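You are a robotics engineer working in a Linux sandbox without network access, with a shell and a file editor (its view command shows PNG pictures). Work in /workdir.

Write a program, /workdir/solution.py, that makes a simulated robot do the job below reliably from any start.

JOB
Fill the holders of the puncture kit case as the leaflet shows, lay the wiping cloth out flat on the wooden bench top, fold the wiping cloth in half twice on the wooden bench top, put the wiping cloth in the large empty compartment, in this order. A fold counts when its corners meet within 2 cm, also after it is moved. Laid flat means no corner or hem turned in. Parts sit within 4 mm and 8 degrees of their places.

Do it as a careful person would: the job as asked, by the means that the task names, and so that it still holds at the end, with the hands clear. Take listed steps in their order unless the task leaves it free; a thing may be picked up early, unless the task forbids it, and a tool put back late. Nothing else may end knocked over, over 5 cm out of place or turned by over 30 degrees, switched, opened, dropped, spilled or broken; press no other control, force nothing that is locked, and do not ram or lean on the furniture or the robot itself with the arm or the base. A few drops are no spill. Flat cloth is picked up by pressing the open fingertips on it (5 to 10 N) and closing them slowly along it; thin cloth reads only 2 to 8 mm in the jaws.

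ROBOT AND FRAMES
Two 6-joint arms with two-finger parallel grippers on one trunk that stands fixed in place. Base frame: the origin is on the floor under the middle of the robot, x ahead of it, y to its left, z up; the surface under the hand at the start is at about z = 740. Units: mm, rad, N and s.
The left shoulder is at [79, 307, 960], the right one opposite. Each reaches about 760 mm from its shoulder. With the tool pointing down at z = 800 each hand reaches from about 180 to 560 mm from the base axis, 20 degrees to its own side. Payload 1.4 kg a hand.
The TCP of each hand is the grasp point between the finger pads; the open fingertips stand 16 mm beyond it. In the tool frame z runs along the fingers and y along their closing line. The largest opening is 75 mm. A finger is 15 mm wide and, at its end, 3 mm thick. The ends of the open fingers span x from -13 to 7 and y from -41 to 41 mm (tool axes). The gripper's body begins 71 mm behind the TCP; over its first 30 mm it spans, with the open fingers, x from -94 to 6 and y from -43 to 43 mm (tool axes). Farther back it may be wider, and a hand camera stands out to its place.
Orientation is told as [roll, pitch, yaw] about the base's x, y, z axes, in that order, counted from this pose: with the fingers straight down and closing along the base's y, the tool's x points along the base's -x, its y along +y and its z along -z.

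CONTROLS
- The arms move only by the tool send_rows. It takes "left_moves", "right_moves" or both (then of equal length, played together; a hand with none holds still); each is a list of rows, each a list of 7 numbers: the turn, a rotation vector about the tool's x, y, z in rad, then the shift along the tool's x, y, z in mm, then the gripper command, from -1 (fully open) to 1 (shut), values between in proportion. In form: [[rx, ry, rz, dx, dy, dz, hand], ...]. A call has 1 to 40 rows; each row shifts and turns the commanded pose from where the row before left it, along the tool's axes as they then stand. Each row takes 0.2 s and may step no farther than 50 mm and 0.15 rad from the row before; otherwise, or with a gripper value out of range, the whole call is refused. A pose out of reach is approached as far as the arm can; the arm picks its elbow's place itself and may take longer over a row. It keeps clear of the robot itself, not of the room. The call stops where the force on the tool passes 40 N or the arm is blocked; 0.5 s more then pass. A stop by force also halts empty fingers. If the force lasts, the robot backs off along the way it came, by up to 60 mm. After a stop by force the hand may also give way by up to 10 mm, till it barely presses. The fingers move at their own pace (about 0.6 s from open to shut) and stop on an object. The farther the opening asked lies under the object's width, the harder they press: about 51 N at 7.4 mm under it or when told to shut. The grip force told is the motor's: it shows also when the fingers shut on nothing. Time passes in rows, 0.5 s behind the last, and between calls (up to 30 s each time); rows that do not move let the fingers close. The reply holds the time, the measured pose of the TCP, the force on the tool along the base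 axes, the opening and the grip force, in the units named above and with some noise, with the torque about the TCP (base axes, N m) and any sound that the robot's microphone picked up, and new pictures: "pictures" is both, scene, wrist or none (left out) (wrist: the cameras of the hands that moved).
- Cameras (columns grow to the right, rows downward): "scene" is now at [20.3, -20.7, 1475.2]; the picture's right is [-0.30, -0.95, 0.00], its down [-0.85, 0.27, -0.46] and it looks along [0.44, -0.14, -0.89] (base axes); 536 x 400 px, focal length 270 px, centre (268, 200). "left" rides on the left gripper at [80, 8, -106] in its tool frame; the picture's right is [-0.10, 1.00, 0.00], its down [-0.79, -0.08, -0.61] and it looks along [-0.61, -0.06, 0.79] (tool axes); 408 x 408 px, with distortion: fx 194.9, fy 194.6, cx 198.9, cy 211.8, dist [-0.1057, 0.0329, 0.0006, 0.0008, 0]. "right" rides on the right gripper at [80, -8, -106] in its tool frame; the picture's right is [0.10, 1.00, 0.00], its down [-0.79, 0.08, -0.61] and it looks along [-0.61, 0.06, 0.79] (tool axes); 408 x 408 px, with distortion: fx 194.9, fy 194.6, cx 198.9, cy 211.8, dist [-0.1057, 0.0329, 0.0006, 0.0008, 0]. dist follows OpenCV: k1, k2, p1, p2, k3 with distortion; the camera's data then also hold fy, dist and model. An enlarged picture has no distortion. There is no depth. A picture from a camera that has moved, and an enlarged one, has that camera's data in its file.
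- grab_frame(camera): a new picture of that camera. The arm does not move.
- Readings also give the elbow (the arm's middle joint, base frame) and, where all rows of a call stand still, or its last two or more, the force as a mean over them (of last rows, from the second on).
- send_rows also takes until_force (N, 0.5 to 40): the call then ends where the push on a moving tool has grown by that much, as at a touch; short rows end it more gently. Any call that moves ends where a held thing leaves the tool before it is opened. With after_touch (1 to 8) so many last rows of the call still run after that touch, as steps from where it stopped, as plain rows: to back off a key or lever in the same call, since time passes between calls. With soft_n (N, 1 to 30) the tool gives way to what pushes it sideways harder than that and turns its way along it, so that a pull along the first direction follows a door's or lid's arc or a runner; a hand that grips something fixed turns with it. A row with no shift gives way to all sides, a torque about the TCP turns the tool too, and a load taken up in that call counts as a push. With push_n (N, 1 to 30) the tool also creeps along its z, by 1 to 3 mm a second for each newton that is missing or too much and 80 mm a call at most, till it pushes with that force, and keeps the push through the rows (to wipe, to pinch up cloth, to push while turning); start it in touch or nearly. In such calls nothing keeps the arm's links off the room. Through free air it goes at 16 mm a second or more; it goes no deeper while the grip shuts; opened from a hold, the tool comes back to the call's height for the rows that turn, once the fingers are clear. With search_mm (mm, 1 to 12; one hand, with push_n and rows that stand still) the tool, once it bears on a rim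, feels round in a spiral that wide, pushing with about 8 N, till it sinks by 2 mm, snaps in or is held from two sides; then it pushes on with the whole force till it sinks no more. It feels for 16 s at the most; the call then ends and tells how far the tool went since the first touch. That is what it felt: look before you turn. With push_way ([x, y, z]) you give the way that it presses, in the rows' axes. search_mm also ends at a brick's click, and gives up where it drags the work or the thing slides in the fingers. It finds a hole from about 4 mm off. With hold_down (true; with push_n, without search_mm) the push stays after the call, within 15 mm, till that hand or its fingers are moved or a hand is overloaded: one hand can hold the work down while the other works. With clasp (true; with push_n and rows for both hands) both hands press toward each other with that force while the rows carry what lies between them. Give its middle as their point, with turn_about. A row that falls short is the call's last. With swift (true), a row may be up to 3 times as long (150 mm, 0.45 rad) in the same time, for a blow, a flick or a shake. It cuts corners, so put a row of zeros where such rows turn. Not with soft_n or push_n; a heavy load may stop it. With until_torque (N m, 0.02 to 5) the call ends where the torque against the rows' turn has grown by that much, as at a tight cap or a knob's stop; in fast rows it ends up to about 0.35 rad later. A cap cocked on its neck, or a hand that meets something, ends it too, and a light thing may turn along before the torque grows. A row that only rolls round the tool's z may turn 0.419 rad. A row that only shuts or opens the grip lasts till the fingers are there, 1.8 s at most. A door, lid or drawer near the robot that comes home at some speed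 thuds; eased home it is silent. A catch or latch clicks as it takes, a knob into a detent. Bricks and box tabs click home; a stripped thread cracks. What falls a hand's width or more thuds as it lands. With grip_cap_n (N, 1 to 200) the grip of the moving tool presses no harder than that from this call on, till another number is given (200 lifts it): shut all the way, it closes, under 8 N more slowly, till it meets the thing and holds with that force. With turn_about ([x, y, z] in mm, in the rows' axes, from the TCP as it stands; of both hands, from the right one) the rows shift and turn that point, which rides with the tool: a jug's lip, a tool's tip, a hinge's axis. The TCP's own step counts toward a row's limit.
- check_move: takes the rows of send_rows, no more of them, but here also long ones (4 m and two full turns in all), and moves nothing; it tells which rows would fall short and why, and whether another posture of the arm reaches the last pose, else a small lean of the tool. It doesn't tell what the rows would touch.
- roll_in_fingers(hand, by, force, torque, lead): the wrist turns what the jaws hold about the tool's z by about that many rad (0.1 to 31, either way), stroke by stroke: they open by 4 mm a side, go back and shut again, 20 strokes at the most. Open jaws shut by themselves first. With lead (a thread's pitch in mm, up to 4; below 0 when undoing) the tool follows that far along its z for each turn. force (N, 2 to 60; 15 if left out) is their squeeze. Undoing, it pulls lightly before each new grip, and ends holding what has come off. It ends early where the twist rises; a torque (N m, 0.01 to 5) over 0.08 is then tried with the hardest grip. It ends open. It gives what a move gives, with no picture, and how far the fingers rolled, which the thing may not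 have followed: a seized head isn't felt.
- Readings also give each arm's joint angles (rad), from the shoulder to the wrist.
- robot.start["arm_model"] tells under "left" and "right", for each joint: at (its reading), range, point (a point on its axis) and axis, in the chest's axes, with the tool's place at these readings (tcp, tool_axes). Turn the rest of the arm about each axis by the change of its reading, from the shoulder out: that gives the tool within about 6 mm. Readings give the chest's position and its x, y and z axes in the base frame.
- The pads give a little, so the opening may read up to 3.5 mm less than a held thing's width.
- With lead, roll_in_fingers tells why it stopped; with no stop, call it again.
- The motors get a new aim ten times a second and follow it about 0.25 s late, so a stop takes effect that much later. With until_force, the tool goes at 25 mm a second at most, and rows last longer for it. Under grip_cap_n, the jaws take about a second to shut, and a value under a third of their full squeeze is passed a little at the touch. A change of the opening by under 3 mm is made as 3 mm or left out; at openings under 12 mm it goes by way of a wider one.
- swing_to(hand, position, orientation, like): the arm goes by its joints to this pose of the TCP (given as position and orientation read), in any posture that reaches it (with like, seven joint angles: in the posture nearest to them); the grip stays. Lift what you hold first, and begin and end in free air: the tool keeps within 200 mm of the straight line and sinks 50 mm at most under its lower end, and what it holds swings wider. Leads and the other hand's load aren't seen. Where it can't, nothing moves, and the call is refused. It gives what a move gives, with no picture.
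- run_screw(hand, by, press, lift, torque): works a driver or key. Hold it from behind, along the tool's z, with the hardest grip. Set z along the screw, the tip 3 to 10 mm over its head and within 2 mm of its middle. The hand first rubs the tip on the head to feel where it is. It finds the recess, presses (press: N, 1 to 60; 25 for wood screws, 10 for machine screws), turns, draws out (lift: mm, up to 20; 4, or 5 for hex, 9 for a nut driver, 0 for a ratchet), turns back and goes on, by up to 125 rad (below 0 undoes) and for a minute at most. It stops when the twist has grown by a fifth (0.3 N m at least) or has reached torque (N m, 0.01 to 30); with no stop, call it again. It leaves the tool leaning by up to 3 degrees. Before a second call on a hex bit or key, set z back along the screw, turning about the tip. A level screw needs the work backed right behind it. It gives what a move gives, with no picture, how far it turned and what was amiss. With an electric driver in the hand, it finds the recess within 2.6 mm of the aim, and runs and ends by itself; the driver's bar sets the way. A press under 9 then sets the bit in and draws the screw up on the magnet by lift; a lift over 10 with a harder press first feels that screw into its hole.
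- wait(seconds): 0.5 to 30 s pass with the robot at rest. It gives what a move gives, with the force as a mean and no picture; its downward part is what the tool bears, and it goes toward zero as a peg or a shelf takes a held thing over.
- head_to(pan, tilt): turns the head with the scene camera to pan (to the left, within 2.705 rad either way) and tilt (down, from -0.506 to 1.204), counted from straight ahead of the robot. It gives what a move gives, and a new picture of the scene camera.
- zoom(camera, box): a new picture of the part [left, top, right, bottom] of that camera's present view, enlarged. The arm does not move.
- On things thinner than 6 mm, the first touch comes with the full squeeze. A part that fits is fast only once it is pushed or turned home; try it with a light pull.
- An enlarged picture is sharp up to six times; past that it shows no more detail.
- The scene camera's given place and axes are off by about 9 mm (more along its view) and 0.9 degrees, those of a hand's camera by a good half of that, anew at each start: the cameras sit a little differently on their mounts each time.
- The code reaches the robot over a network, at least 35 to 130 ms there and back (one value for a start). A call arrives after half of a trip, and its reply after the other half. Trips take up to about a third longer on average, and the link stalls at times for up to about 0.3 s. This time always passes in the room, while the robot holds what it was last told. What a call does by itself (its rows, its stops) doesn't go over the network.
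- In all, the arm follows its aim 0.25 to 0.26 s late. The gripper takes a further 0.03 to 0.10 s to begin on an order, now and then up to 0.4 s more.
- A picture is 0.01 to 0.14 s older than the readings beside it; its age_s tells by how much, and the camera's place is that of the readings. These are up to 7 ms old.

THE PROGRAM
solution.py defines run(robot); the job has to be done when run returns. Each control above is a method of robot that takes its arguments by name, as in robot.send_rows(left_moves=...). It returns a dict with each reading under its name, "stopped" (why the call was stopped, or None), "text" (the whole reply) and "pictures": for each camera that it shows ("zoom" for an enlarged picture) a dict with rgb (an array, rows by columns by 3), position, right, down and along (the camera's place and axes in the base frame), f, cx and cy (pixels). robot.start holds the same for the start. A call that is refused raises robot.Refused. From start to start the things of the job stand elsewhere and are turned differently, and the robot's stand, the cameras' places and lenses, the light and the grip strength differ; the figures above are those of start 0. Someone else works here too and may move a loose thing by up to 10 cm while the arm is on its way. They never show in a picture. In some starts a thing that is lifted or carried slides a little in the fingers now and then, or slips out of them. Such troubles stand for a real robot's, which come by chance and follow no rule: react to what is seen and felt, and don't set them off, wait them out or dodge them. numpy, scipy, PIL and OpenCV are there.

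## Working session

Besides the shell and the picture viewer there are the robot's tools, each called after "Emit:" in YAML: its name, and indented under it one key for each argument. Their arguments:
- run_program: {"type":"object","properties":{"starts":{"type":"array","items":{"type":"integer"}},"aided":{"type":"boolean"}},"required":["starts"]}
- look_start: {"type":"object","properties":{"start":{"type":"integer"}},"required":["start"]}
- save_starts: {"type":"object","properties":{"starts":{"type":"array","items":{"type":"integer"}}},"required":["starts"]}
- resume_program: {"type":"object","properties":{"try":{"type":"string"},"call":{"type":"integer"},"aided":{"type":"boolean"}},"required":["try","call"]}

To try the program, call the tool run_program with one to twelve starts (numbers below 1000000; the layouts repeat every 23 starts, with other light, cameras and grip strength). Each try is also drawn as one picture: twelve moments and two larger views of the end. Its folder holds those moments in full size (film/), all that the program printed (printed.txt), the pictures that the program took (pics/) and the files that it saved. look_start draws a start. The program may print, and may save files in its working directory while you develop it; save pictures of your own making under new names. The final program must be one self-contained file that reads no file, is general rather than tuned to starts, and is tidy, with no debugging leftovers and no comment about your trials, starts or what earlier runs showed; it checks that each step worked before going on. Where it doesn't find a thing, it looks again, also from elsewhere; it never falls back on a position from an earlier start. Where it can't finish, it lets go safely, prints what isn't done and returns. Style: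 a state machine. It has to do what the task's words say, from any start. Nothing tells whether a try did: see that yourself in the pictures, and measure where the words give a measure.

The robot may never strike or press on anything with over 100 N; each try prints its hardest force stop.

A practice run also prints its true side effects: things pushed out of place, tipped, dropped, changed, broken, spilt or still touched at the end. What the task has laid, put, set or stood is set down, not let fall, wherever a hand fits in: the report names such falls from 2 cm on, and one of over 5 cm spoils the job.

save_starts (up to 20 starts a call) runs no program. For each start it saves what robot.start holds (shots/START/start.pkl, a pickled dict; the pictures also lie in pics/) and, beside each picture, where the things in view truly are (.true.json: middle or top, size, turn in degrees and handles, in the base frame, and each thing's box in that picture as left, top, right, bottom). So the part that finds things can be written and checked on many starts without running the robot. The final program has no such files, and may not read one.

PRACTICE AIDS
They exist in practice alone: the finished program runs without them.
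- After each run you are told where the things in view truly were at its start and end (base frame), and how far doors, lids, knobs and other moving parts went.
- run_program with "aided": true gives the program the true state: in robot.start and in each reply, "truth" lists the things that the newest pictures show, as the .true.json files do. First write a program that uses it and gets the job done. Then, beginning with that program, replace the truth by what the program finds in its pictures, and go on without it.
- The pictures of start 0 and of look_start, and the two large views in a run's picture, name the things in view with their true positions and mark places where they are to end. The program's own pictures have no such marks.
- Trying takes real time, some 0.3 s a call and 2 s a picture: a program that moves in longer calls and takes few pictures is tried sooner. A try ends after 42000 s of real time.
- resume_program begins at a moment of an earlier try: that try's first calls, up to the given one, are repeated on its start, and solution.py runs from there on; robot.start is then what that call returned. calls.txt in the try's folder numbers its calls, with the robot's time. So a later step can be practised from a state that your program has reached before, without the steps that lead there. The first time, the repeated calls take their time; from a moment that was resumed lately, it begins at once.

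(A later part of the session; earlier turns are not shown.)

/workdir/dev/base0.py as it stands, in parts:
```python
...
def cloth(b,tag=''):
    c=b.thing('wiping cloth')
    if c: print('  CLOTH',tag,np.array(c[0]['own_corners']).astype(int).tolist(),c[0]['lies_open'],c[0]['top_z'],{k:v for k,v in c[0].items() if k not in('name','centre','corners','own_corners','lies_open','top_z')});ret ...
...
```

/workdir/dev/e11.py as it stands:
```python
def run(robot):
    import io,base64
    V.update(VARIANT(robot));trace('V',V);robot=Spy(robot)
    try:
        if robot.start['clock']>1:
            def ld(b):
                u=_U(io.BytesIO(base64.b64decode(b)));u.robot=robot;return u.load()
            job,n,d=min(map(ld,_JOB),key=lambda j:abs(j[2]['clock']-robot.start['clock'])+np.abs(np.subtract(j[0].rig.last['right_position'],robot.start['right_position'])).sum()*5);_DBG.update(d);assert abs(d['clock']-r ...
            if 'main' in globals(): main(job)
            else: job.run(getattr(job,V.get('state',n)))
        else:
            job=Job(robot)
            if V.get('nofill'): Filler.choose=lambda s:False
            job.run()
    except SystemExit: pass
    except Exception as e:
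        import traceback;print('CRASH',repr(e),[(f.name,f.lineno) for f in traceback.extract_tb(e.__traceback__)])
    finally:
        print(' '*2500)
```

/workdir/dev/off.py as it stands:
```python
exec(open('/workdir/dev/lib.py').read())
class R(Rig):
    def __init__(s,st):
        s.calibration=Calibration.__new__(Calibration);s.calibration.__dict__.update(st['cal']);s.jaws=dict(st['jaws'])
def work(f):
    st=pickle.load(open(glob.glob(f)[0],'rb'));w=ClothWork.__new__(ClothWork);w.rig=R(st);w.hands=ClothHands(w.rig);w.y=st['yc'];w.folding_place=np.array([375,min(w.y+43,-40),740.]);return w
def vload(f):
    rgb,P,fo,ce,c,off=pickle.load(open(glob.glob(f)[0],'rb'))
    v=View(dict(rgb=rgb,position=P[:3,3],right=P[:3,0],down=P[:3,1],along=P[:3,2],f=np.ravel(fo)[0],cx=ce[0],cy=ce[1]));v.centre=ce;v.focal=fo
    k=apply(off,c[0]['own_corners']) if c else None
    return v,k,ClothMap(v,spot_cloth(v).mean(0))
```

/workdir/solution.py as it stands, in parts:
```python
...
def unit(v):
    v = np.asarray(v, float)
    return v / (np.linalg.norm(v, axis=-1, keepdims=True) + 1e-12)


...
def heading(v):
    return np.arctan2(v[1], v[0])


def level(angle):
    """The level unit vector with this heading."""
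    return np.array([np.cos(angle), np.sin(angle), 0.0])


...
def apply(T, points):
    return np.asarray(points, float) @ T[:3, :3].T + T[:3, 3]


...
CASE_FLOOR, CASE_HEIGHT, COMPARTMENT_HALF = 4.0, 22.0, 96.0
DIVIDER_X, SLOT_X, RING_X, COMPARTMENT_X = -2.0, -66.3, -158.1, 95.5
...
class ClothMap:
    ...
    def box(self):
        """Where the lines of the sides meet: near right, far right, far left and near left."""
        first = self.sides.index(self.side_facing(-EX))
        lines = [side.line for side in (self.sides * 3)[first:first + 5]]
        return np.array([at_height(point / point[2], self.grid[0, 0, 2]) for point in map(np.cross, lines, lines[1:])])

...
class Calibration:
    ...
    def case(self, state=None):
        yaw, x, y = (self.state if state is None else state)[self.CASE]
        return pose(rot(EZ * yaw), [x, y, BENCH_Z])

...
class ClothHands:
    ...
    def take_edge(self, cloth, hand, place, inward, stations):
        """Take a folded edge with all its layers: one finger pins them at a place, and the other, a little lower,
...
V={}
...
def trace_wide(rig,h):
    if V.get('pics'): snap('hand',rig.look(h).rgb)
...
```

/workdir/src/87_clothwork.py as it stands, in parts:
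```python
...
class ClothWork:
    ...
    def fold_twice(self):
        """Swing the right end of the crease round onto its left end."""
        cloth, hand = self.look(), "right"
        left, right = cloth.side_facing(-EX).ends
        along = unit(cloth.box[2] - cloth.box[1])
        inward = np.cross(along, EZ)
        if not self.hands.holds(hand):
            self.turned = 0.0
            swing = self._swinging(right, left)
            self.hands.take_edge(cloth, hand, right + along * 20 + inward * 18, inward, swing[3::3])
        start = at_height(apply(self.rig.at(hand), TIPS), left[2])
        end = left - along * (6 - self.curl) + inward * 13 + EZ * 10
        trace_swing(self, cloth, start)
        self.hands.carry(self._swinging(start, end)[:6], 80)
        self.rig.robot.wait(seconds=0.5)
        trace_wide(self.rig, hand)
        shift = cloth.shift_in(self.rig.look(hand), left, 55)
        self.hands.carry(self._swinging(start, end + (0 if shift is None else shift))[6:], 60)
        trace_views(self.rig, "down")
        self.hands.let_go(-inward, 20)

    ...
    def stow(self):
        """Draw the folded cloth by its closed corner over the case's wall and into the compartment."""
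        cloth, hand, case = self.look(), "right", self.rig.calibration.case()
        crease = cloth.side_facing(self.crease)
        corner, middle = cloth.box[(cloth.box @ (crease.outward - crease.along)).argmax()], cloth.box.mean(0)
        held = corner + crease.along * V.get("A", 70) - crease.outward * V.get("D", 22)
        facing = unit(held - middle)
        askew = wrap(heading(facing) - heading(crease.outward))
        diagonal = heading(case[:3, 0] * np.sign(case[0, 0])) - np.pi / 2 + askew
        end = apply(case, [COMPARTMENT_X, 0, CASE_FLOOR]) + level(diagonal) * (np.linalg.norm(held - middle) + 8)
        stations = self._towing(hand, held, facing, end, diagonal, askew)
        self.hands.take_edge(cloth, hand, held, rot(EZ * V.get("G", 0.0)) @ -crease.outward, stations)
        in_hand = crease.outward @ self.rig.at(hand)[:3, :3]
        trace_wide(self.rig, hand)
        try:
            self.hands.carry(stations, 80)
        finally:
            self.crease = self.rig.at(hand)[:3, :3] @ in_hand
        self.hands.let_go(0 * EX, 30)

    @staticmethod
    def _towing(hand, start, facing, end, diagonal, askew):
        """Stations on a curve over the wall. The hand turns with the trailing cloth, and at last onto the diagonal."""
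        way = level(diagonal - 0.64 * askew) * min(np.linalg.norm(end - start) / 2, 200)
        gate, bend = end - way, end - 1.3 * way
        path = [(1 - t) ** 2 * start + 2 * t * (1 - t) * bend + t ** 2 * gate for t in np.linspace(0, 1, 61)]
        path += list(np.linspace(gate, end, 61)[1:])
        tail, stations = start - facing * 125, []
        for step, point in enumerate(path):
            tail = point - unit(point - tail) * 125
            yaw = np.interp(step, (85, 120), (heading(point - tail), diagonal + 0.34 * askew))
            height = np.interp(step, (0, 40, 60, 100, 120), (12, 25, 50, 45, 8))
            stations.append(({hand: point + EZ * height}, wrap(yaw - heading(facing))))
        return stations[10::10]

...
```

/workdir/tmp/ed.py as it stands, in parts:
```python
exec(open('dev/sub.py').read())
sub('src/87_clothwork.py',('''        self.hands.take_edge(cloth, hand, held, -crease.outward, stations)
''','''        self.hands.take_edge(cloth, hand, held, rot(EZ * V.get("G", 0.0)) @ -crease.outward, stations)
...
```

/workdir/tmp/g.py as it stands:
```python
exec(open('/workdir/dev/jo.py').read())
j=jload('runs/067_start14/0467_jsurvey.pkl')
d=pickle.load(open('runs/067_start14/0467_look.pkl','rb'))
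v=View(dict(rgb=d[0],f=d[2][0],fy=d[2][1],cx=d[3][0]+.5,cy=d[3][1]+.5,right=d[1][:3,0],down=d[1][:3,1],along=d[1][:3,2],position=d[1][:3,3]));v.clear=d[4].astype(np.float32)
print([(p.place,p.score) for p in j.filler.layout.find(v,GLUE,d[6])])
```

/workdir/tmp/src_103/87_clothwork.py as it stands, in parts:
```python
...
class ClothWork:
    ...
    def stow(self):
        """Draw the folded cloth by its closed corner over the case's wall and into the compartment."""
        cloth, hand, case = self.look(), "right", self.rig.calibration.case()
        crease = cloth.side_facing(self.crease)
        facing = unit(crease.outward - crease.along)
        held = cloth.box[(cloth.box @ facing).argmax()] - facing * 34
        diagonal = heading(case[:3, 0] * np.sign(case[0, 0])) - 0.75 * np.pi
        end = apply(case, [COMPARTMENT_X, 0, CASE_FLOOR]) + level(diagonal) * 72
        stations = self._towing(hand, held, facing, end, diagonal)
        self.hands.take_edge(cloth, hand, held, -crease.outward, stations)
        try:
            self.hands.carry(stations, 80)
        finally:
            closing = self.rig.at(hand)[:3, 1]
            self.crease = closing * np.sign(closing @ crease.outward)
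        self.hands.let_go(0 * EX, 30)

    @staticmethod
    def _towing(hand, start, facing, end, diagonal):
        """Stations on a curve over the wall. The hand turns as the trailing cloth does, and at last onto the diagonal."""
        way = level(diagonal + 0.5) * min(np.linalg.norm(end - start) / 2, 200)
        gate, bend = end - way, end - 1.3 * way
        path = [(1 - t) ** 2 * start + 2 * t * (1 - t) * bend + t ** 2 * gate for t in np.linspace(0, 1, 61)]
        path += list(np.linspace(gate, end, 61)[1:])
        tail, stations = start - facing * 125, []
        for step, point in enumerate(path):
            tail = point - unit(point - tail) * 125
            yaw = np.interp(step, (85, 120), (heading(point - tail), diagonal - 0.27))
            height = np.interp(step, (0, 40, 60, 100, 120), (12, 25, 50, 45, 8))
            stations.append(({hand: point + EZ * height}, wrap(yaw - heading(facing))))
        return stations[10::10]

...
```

```bash
cd /workdir && cat src/80*.py src/90*.py && cat dev/j.sh dev/g.py
```

```text
# ----------------------------------------------------------------------------- the job

HEAD_POSES = ((0.0, 1.1), (-0.4, 1.0), (0.4, 1.0))


class Bench:
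    """Finds the case with the scene camera and calibrates the arms on it."""

    def __init__(self, rig):
        self.rig, self.calibration = rig, rig.calibration

    def find_case(self):
        """Search the bench for the case and measure its pose anew."""
        for pan, tilt in HEAD_POSES:
            rough = spot_case(self.rig.turn_head(pan, tilt))
            if rough is None:
                continue
            view = self.rig.zoom_on(apply(rough, CASE_SHELL), 25)
            fits = [fit_case(view, T, T, ANY_SLANT, (20, 12, 8, 6)) for T in (rough, rough @ pose(rot(EZ * np.pi), 0))]
            T, info, share = fit_case_widely(view, max(fits, key=itemgetter(2))[0], 0.01, ANY_SLANT)
            trace("find_case", [f[2] for f in fits], share)
            if share > 0.3:
                self.calibration.move_case(T)
                if self.calibration.see_case("scene", view, T, info):
                    return
        raise Setback("the case was not found")

    def check_case(self):
        """Make sure that the case is where it was, or find it."""
        if self.sight_case("scene", self.rig.zoom_on(apply(self.calibration.case(), CASE_SHELL), 25), 0.005) is None:
            self.find_case()

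    def view_holders(self):
        return self.rig.zoom_on(apply(self.calibration.case(), [-95, 0, 0]), 120)

    def sight_case(self, camera, view, turn=0.02, least=0.26, slant=SLANT):
        """Fit the case in a view and learn from it; gives its pose there, or None.

        A fit has to find the least share of the walls, or half of that if it confirms what is known.
        """
        known = self.calibration.case()
        T, info, share = fit_case_widely(view, known, turn, slant)
        confirms = np.linalg.norm(apply(T, CASE_RIM) - apply(known, CASE_RIM), axis=1).max() < 5
        ok = share * (1 + confirms) > least and self.calibration.see_case(camera, view, T, info)
        trace("sight", camera, share, self.calibration.surprise, step_between(self.calibration.case(), T) * [57, 57, 57, 1, 1, 1])
        return T if ok else None

    def calibrate(self, hand):
        """Look at the case from poses spread over the hand's work space."""
        rig, views, learnt = self.rig, [], 0
        rig.jaws[hand] = 75.0
        for target in self._viewpoints(hand):
            rig.travel(hand, target, 850.0, 240.0, rest=1)
            views.append(rig.look(hand))
            learnt += self.sight_case(hand, views[-1], 0.08, 0.5, ANY_SLANT) is not None
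        tips = find_fingertips(views, self.calibration.mounts[hand], rig.width(hand))
        trace("mount before", self.calibration.state[Calibration.ARM[hand]][12:18])
        if learnt < 4 or tips is None or not self.calibration.see_fingertips(hand, views[0], tips, rig.width(hand)):
            raise Setback(f"the {hand} arm could not be calibrated")
        trace("mount after", self.calibration.state[Calibration.ARM[hand]], self.calibration.surprise)

    def _viewpoints(self, hand, x=SLOT_X):
        holders = apply(self.calibration.case(), [x, 0, 0])
        toward = bearing(hand, holders)
        wishes = [(0.0, 0.0, 930, 30), (0.9, 0.0, 880, 60), (1.5, 0.3, 860, 20), (0.3, 0.45, 870, 150),
                  (0.0, -0.2, 850, -40), (-0.7, 0.1, 870, 110), (-1.4, 0.25, 870, 40)]
        for roll, tilt, z, back in wishes:
            for retreat in np.arange(0, 1.01, 0.05):
                yaw = toward + roll * (1 - 0.8 * retreat)
                point = holders - rot(EZ * yaw) @ EX * back - rot(EZ * toward) @ EX * 300 * retreat
                T = tool_pose([max(point[0], 270), point[1], z], yaw, tilt + 0.5 * retreat, toward)
                if self.rig.margin(hand, T) > 0.08:
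                    yield T
                    break

    def slide_case(self, goal):
        """Push the case over the bench by a side wall, until it is about at a pose."""
        rig, hand = self.rig, "right"
        for _ in range(4):
            case = self.calibration.case()
            step = step_between(case, goal)
            trace("slide step", step)
            if np.linalg.norm(step[3:]) < 20 and abs(step[2]) < 0.2:
                return
            grip = self._wall_grip(hand, case, goal)
            rig.jaws[hand] = 18.0
            rig.travel(hand, shifted(grip, EZ * 45), 850.0, rest=1)
            seen = self.sight_case(hand, rig.look(hand))
            if seen is None:
                self.refind_case(hand)
                continue
            grip = seen @ inverse(case) @ grip
            rig.go({hand: [grip]}, 70)
            rig.set_jaws(hand, 0.0, grip_cap_n=200)
            start, end = rig.at(hand), goal @ inverse(case) @ grip
            rig.move({hand: [end]}, 80, loaded=True)
            trailing = end[:3, 3] - rig.at(hand)[:3, 3]
            rig.move({hand: [shifted(end, np.clip(trailing, -45, 45) * [1, 1, 0])]}, 80, loaded=True)
            trace("slid", rig.width(hand), rig.force(hand))
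            self.calibration.move_case(rig.at(hand) @ inverse(start) @ case)
            rig.work_jaws(18.0, {hand: rig.at(hand)})
            self.refind_case(hand)
        raise Setback("the case did not slide into place")

    def _wall_grip(self, hand, case, goal):
        """A grip beside the holders, as upright as may be and in line with the case's middle and its way."""
        yaw, way = heading(case[:3, 0] * np.sign(case[0, 0])), unit(step_between(case, goal)[3:])
        options = [(tilt + abs(np.cross([x + 10, y, 0], way)[2]) / 150, tilt, [x, y, 23])
                   for tilt, x, y in product(np.arange(0.0, 0.72, 0.06), (-22, -44, SLOT_X), (-98, 98))]
        for _, tilt, place in sorted(options):
            grip = tool_pose(apply(case, place), yaw, tilt)
            if min(self.rig.margin(hand, T, 15) for T in (shifted(grip, EZ * 45), goal @ inverse(case) @ grip)) > 0.12:
                return grip
        raise Setback("the case is out of reach")

    def view_from_above(self, hand, x):
        """A hand's view of the case, from over a place on its long axis."""
        self.rig.travel(hand, next(self._viewpoints(hand, x)), 850.0, rest=1)
        return self.rig.look(hand)

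    def refind_case(self, hand):
        """Measure the case's pose from above with a hand, or else search for it."""
        if self.sight_case(hand, self.view_from_above(hand, 0), 0.06) is None:
            self.rig.park(*HANDS)
            self.check_case()


class Job:
    """The state machine. A state is a method that does a step, checks it and gives the next state, or None."""
    STEPS = ("filling the holders", "laying the cloth flat", "the first fold", "the second fold", "stowing the cloth")
    SETBACKS = 12  # that a state may have
    VISITS = {"spread": 40, "reopen": 3, "fold_twice": 12, "stow": 12, "settle": 8, "survey": 70}

    def __init__(self, robot):
        self.rig = Rig(robot)
        self.bench = Bench(self.rig)
        self.filler = Filler(self.rig, self.bench)
        self.cloth = None
        self.home = None  # of the case, while it is slid away from there
        self.uncalibrated = list(HANDS)
        self.done = 0  # of the steps
        self.visits, self.setbacks = Counter(), Counter()

    def run(self, state=None):
        state = state or self.find_case
        while state is not None and self._within_patience(state.__name__):
            trace_state(self, state)
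            self.visits[state.__name__] += 1
            try:
                state = state()
            except (Setback, self.rig.robot.Refused) as setback:
                trace("SETBACK", setback)
                print(f"Setback in {state.__name__}: {setback}")
                self.setbacks[state.__name__] += 1
                self._let_go()
                state = {self.calibrate: self.find_case, self.pick: self.survey, self.place: self.survey,
                         self.fold_once: self.spread, self.fold_twice: self.inspect, self.stow: self.settle,
                         self.settle: self.inspect}.get(state, state)
        self._let_go(*HANDS)
        trace_end(self)
        self._report()

    def _within_patience(self, name):
        return self.setbacks[name] <= self.SETBACKS and self.visits[name] < self.VISITS.get(name, np.inf)

    def _let_go(self, *parked):
        """Set down whatever is held, and park some hands."""
        for _ in range(3):
            with suppress(Setback, self.rig.robot.Refused):
                self.filler.put_back()
                if self.cloth:
                    self.cloth.hands.set_down(self.cloth.point(370, -100, 0))
                self.rig.park(*parked)
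                return

    def _report(self):
        undone = list(self.STEPS[self.done:])
        if self.done and self.filler.empty():
            undone.insert(0, self.STEPS[0])
        if self.home is not None:
            undone.append("sliding the case back to its place")
        print("Not done: " + "; ".join(undone) + "." if undone else "The kit is packed.")

    def _slide(self, goal):
        if self.home is None:
            self.home = self.rig.calibration.case()
        self.bench.slide_case(goal)

    # The states

    def find_case(self):
        self.rig.park(*HANDS)
        self.bench.find_case()
        self.bench.sight_case("scene", self.bench.view_holders())
        return self.calibrate

    def calibrate(self):
        while self.uncalibrated:
            self.bench.calibrate(self.uncalibrated[0])
            self.rig.park(self.uncalibrated.pop(0))
        return self.survey

    def survey(self):
        """See which holders are filled: before each part, before the cloth, and at the very end."""
        self.filler.survey()
        if not self.filler.choose():
            self.done = max(self.done, 1)
            return self.make_room if self.done == 1 else None if self.home is None else self.restore
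        case = self.rig.calibration.case()
        lack = 265 - apply(case, [[RING_X, y, 0] for y, _ in RINGS])[:, 0].min()
        if lack > 35:  # the holders are too close to the robot for a hand to get at them
            self._slide(shifted(case, EX * lack))
            return self.survey
        return self.pick

    def pick(self):
        self.filler.pick()
        return self.place

    def place(self):
        self.filler.place()
        return self.survey

    def make_room(self):
        """Slide the case out of the only part of the bench that both hands reach."""
        self.cloth = ClothWork(self.rig, self.filler.layout.board)
        case = self.rig.calibration.case()
        self._slide(pose(case[:3, :3], [400, self.cloth.y - 380 - 150 * abs(case[1, 0]), BENCH_Z]))
        return self.spread

    def spread(self):
        self.done = 2 if self.cloth.spread() else 1
        return self.fold_once if self.done == 2 else self.spread

    def fold_once(self):
        self.cloth.fold_once()
        return self.inspect

    def fold_twice(self):
        self.cloth.fold_twice()
        return self.inspect

    def inspect(self):
        """See whether the cloth has the folds that it should have by now."""
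        folds = self.cloth.look().folds
        if not folds or folds + 2 < self.done:
            return self.reopen
        self.done = folds + 2
        return self.fold_twice if folds == 1 else self.stow

    def reopen(self):
        self.done = 1
        self._let_go()
        self.cloth.begin(-1)
        return self.spread

    def stow(self):
        self.cloth.stow()
        return self.settle

    def settle(self):
        """See that the cloth lies within the compartment."""
        view = self.bench.view_from_above("right", COMPARTMENT_X)
        case = self.bench.sight_case("right", view)
        if not self.cloth.settle(view, self.rig.calibration.case() if case is None else case, self.visits["settle"]):
            return self.settle
        self.done = 5
        return self.restore

    def restore(self):
        self.bench.slide_case(self.home)
        self.home = None
        return self.survey


def run(robot):
    Job(robot).run()
#!/bin/bash
# j.sh "variant dict args" [job pkl [experiment.py]]  : debug build of the whole job
cd /workdir; echo "def VARIANT(r): return dict($1)" > tmp/v.py
echo "_JOB=[]" >> tmp/v.py; for f in $2; do echo "_JOB.append('$(base64 -w0 $f)')" >> tmp/v.py; done
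dev/build.sh tmp/v.py dev/e11.py $3
# corner offsets of the top layers (1, 2) against the bottom ones, in the packet's frame: at each look from the stow on
exec(open('dev/off.py').read())
import re
def rel(f):
    rgb,P,fo,ce,c,off=pickle.load(open(f,'rb'))
    if not c: return None
    k=np.array(c[0]['own_corners'],float);m=np.array(c[0]['centre'],float)
    return k,m
for d in sorted(sys.argv[1:],key=lambda d:int(d.split('start')[1])%23):
    st=sorted(glob.glob(d+'/*_jstow.pkl'))
    if not st: continue
    n=int(st[0].split('/')[-1][:4]);s=int(d.split('start')[1])
    fs=[f for f in sorted(glob.glob(d+'/*_v.pkl')) if int(f.split('/')[-1][:4])>=n]
    out=[];last=None
    for k,m in [r for r in map(rel,fs) if r is not None]:
        b=(k[0]+k[3])/2;yaw=heading(b-m)-np.pi/4;q=(k-at_height(b,k[:,2].min()))@rot(EZ*yaw)
        if last is None or np.abs(q-last).max()>1.2: out.append('%2d:'%np.linalg.norm(k[:,None]-k,axis=-1).max().round()+'|'.join('%d %d %d'%tuple(p) for p in np.round(q[1:3])))
        last=q
    w=re.findall(r'pinch right \S+ \S+ (\S+)',open(d+'/printed.txt').read())
    print('%d L%d'%(s,s%23),' > '.join(out[:5]),'w'+w[-1])
```

```bash
cd /workdir && cat dev/sub.py && python3 - <<'E'
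import re
p='src/87_clothwork.py';s=open(p).read()
a=s.index('        held = corner + crease.along * V.get("A", 70)');b=s.index('        in_hand = crease.outward @')
s=s[:a]+'''        facing = unit(crease.outward - crease.along)
        held = corner - facing * 25
        diagonal = heading(case[:3, 0] * np.sign(case[0, 0])) - 0.75 * np.pi
        end = apply(case, [COMPARTMENT_X, 0, CASE_FLOOR]) + level(diagonal) * (np.linalg.norm(held - middle) + V.get("E", 6))
        stations = self._towing(hand, held, facing, end, diagonal)
        self.hands.take_edge(cloth, hand, held, -facing, stations)
'''+s[b:]
s=s.replace('''        corner, middle = cloth.box[(cloth.box @ (crease.outward - crease.along)).argmax()], cloth.box.mean(0)
        facing = unit(crease.outward - crease.along)
        held = corner - facing * 25
''','''        facing = unit(crease.outward - crease.along)
        held, middle = cloth.box[(cloth.box @ facing).argmax()] - facing * 25, cloth.box.mean(0)
''')
s=s.replace('def _towing(hand, start, facing, end, diagonal, askew):','def _towing(hand, start, facing, end, diagonal):')
s=s.replace('level(diagonal - 0.64 * askew)','level(diagonal + V.get("W", 0.4))').replace('diagonal + 0.34 * askew','diagonal - V.get("Y", 0.4)')
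s=s.replace('        trace_wide(self.rig, hand)\n        try:','        try:')
s=s.replace('along * (6 - self.curl)','along * (V.get("O", 6) - self.curl)')
open(p,'w').write(s)
E
sed -n '/def stow/,/def settle/p' src/87_clothwork.py; cat dev/k.py; dev/j.sh "pics=1,nofill=1,stop='restore'" && tail -3 solution.py
```

```text
def sub(p,*pairs):
    s=open(p).read()
    for a,b in pairs:
        assert a in s,a
        s=s.replace(a,b)
    open(p,'w').write(s)
def between(p,a,b,new):
    s=open(p).read();i=s.index(a);j=s.index(b,i) if b else len(s)
    open(p,'w').write(s[:i]+new+s[j:])
    def stow(self):
        """Draw the folded cloth by its closed corner over the case's wall and into the compartment."""
        cloth, hand, case = self.look(), "right", self.rig.calibration.case()
        crease = cloth.side_facing(self.crease)
        facing = unit(crease.outward - crease.along)
        held, middle = cloth.box[(cloth.box @ facing).argmax()] - facing * 25, cloth.box.mean(0)
        diagonal = heading(case[:3, 0] * np.sign(case[0, 0])) - 0.75 * np.pi
        end = apply(case, [COMPARTMENT_X, 0, CASE_FLOOR]) + level(diagonal) * (np.linalg.norm(held - middle) + V.get("E", 6))
        stations = self._towing(hand, held, facing, end, diagonal)
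        self.hands.take_edge(cloth, hand, held, -facing, stations)
        in_hand = crease.outward @ self.rig.at(hand)[:3, :3]
        try:
            self.hands.carry(stations, 80)
        finally:
            self.crease = self.rig.at(hand)[:3, :3] @ in_hand
        self.hands.let_go(0 * EX, 30)

    @staticmethod
    def _towing(hand, start, facing, end, diagonal):
        """Stations on a curve over the wall. The hand turns with the trailing cloth, and at last onto the diagonal."""
        way = level(diagonal + V.get("W", 0.4)) * min(np.linalg.norm(end - start) / 2, 200)
        gate, bend = end - way, end - 1.3 * way
        path = [(1 - t) ** 2 * start + 2 * t * (1 - t) * bend + t ** 2 * gate for t in np.linspace(0, 1, 61)]
        path += list(np.linspace(gate, end, 61)[1:])
        tail, stations = start - facing * 125, []
        for step, point in enumerate(path):
            tail = point - unit(point - tail) * 125
            yaw = np.interp(step, (85, 120), (heading(point - tail), diagonal - V.get("Y", 0.4)))
            height = np.interp(step, (0, 40, 60, 100, 120), (12, 25, 50, 45, 8))
            stations.append(({hand: point + EZ * height}, wrap(yaw - heading(facing))))
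        return stations[10::10]

    def settle(self, view, case, leeway):
# compact cloth log
import sys,re
for d in sys.argv[1:]:
    out=[];last=None
    for l in open(d+'/printed.txt'):
        m=re.match(r'\[(\d+) \d+s\] (.*)',l.strip())
        if l.startswith(('CRASH','Not done','The kit')): out.append(l.strip()[:300])
        if not m: continue
        n,t=m.groups()
        if t.startswith('SETBACK'): out.append(n+' !'+t[8:70])
        elif t.startswith('STATE') and t[6:] in('fold_once','fold_twice','stow','reopen'): out.append('\n  @'+n+t[5:])
        elif t.startswith('stroke'): out.append('S'+t[7]+'/'.join(t.split()[2:4]))
        elif t.startswith('pinch') and not 1.6<float(t.split()[-1])<3: out.append('w'+t.split()[-1])
        elif t.startswith('CLOTH'):
            t=t[6:];m=re.match(r'(\d+) u (\S+)',t)
            if m:
                if (m[1],m[2])!=last: out.append('[%s %sk u%s]'%(n,m[1],m[2]) if int(m[1])>60 else '[%s %sk]'%(n,m[1]))
                last=m[1],m[2]
            elif t.startswith('lay '): out.append('L')
            elif t.startswith(('hang','laid','gripped','smooth','stretch')): pass
            else: out.append(t)
    print(d.split('start')[1]+':',' '.join(out))
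        import traceback;print('CRASH',repr(e),[(f.name,f.lineno) for f in traceback.extract_tb(e.__traceback__)])
    finally:
        print(' '*2500)
```

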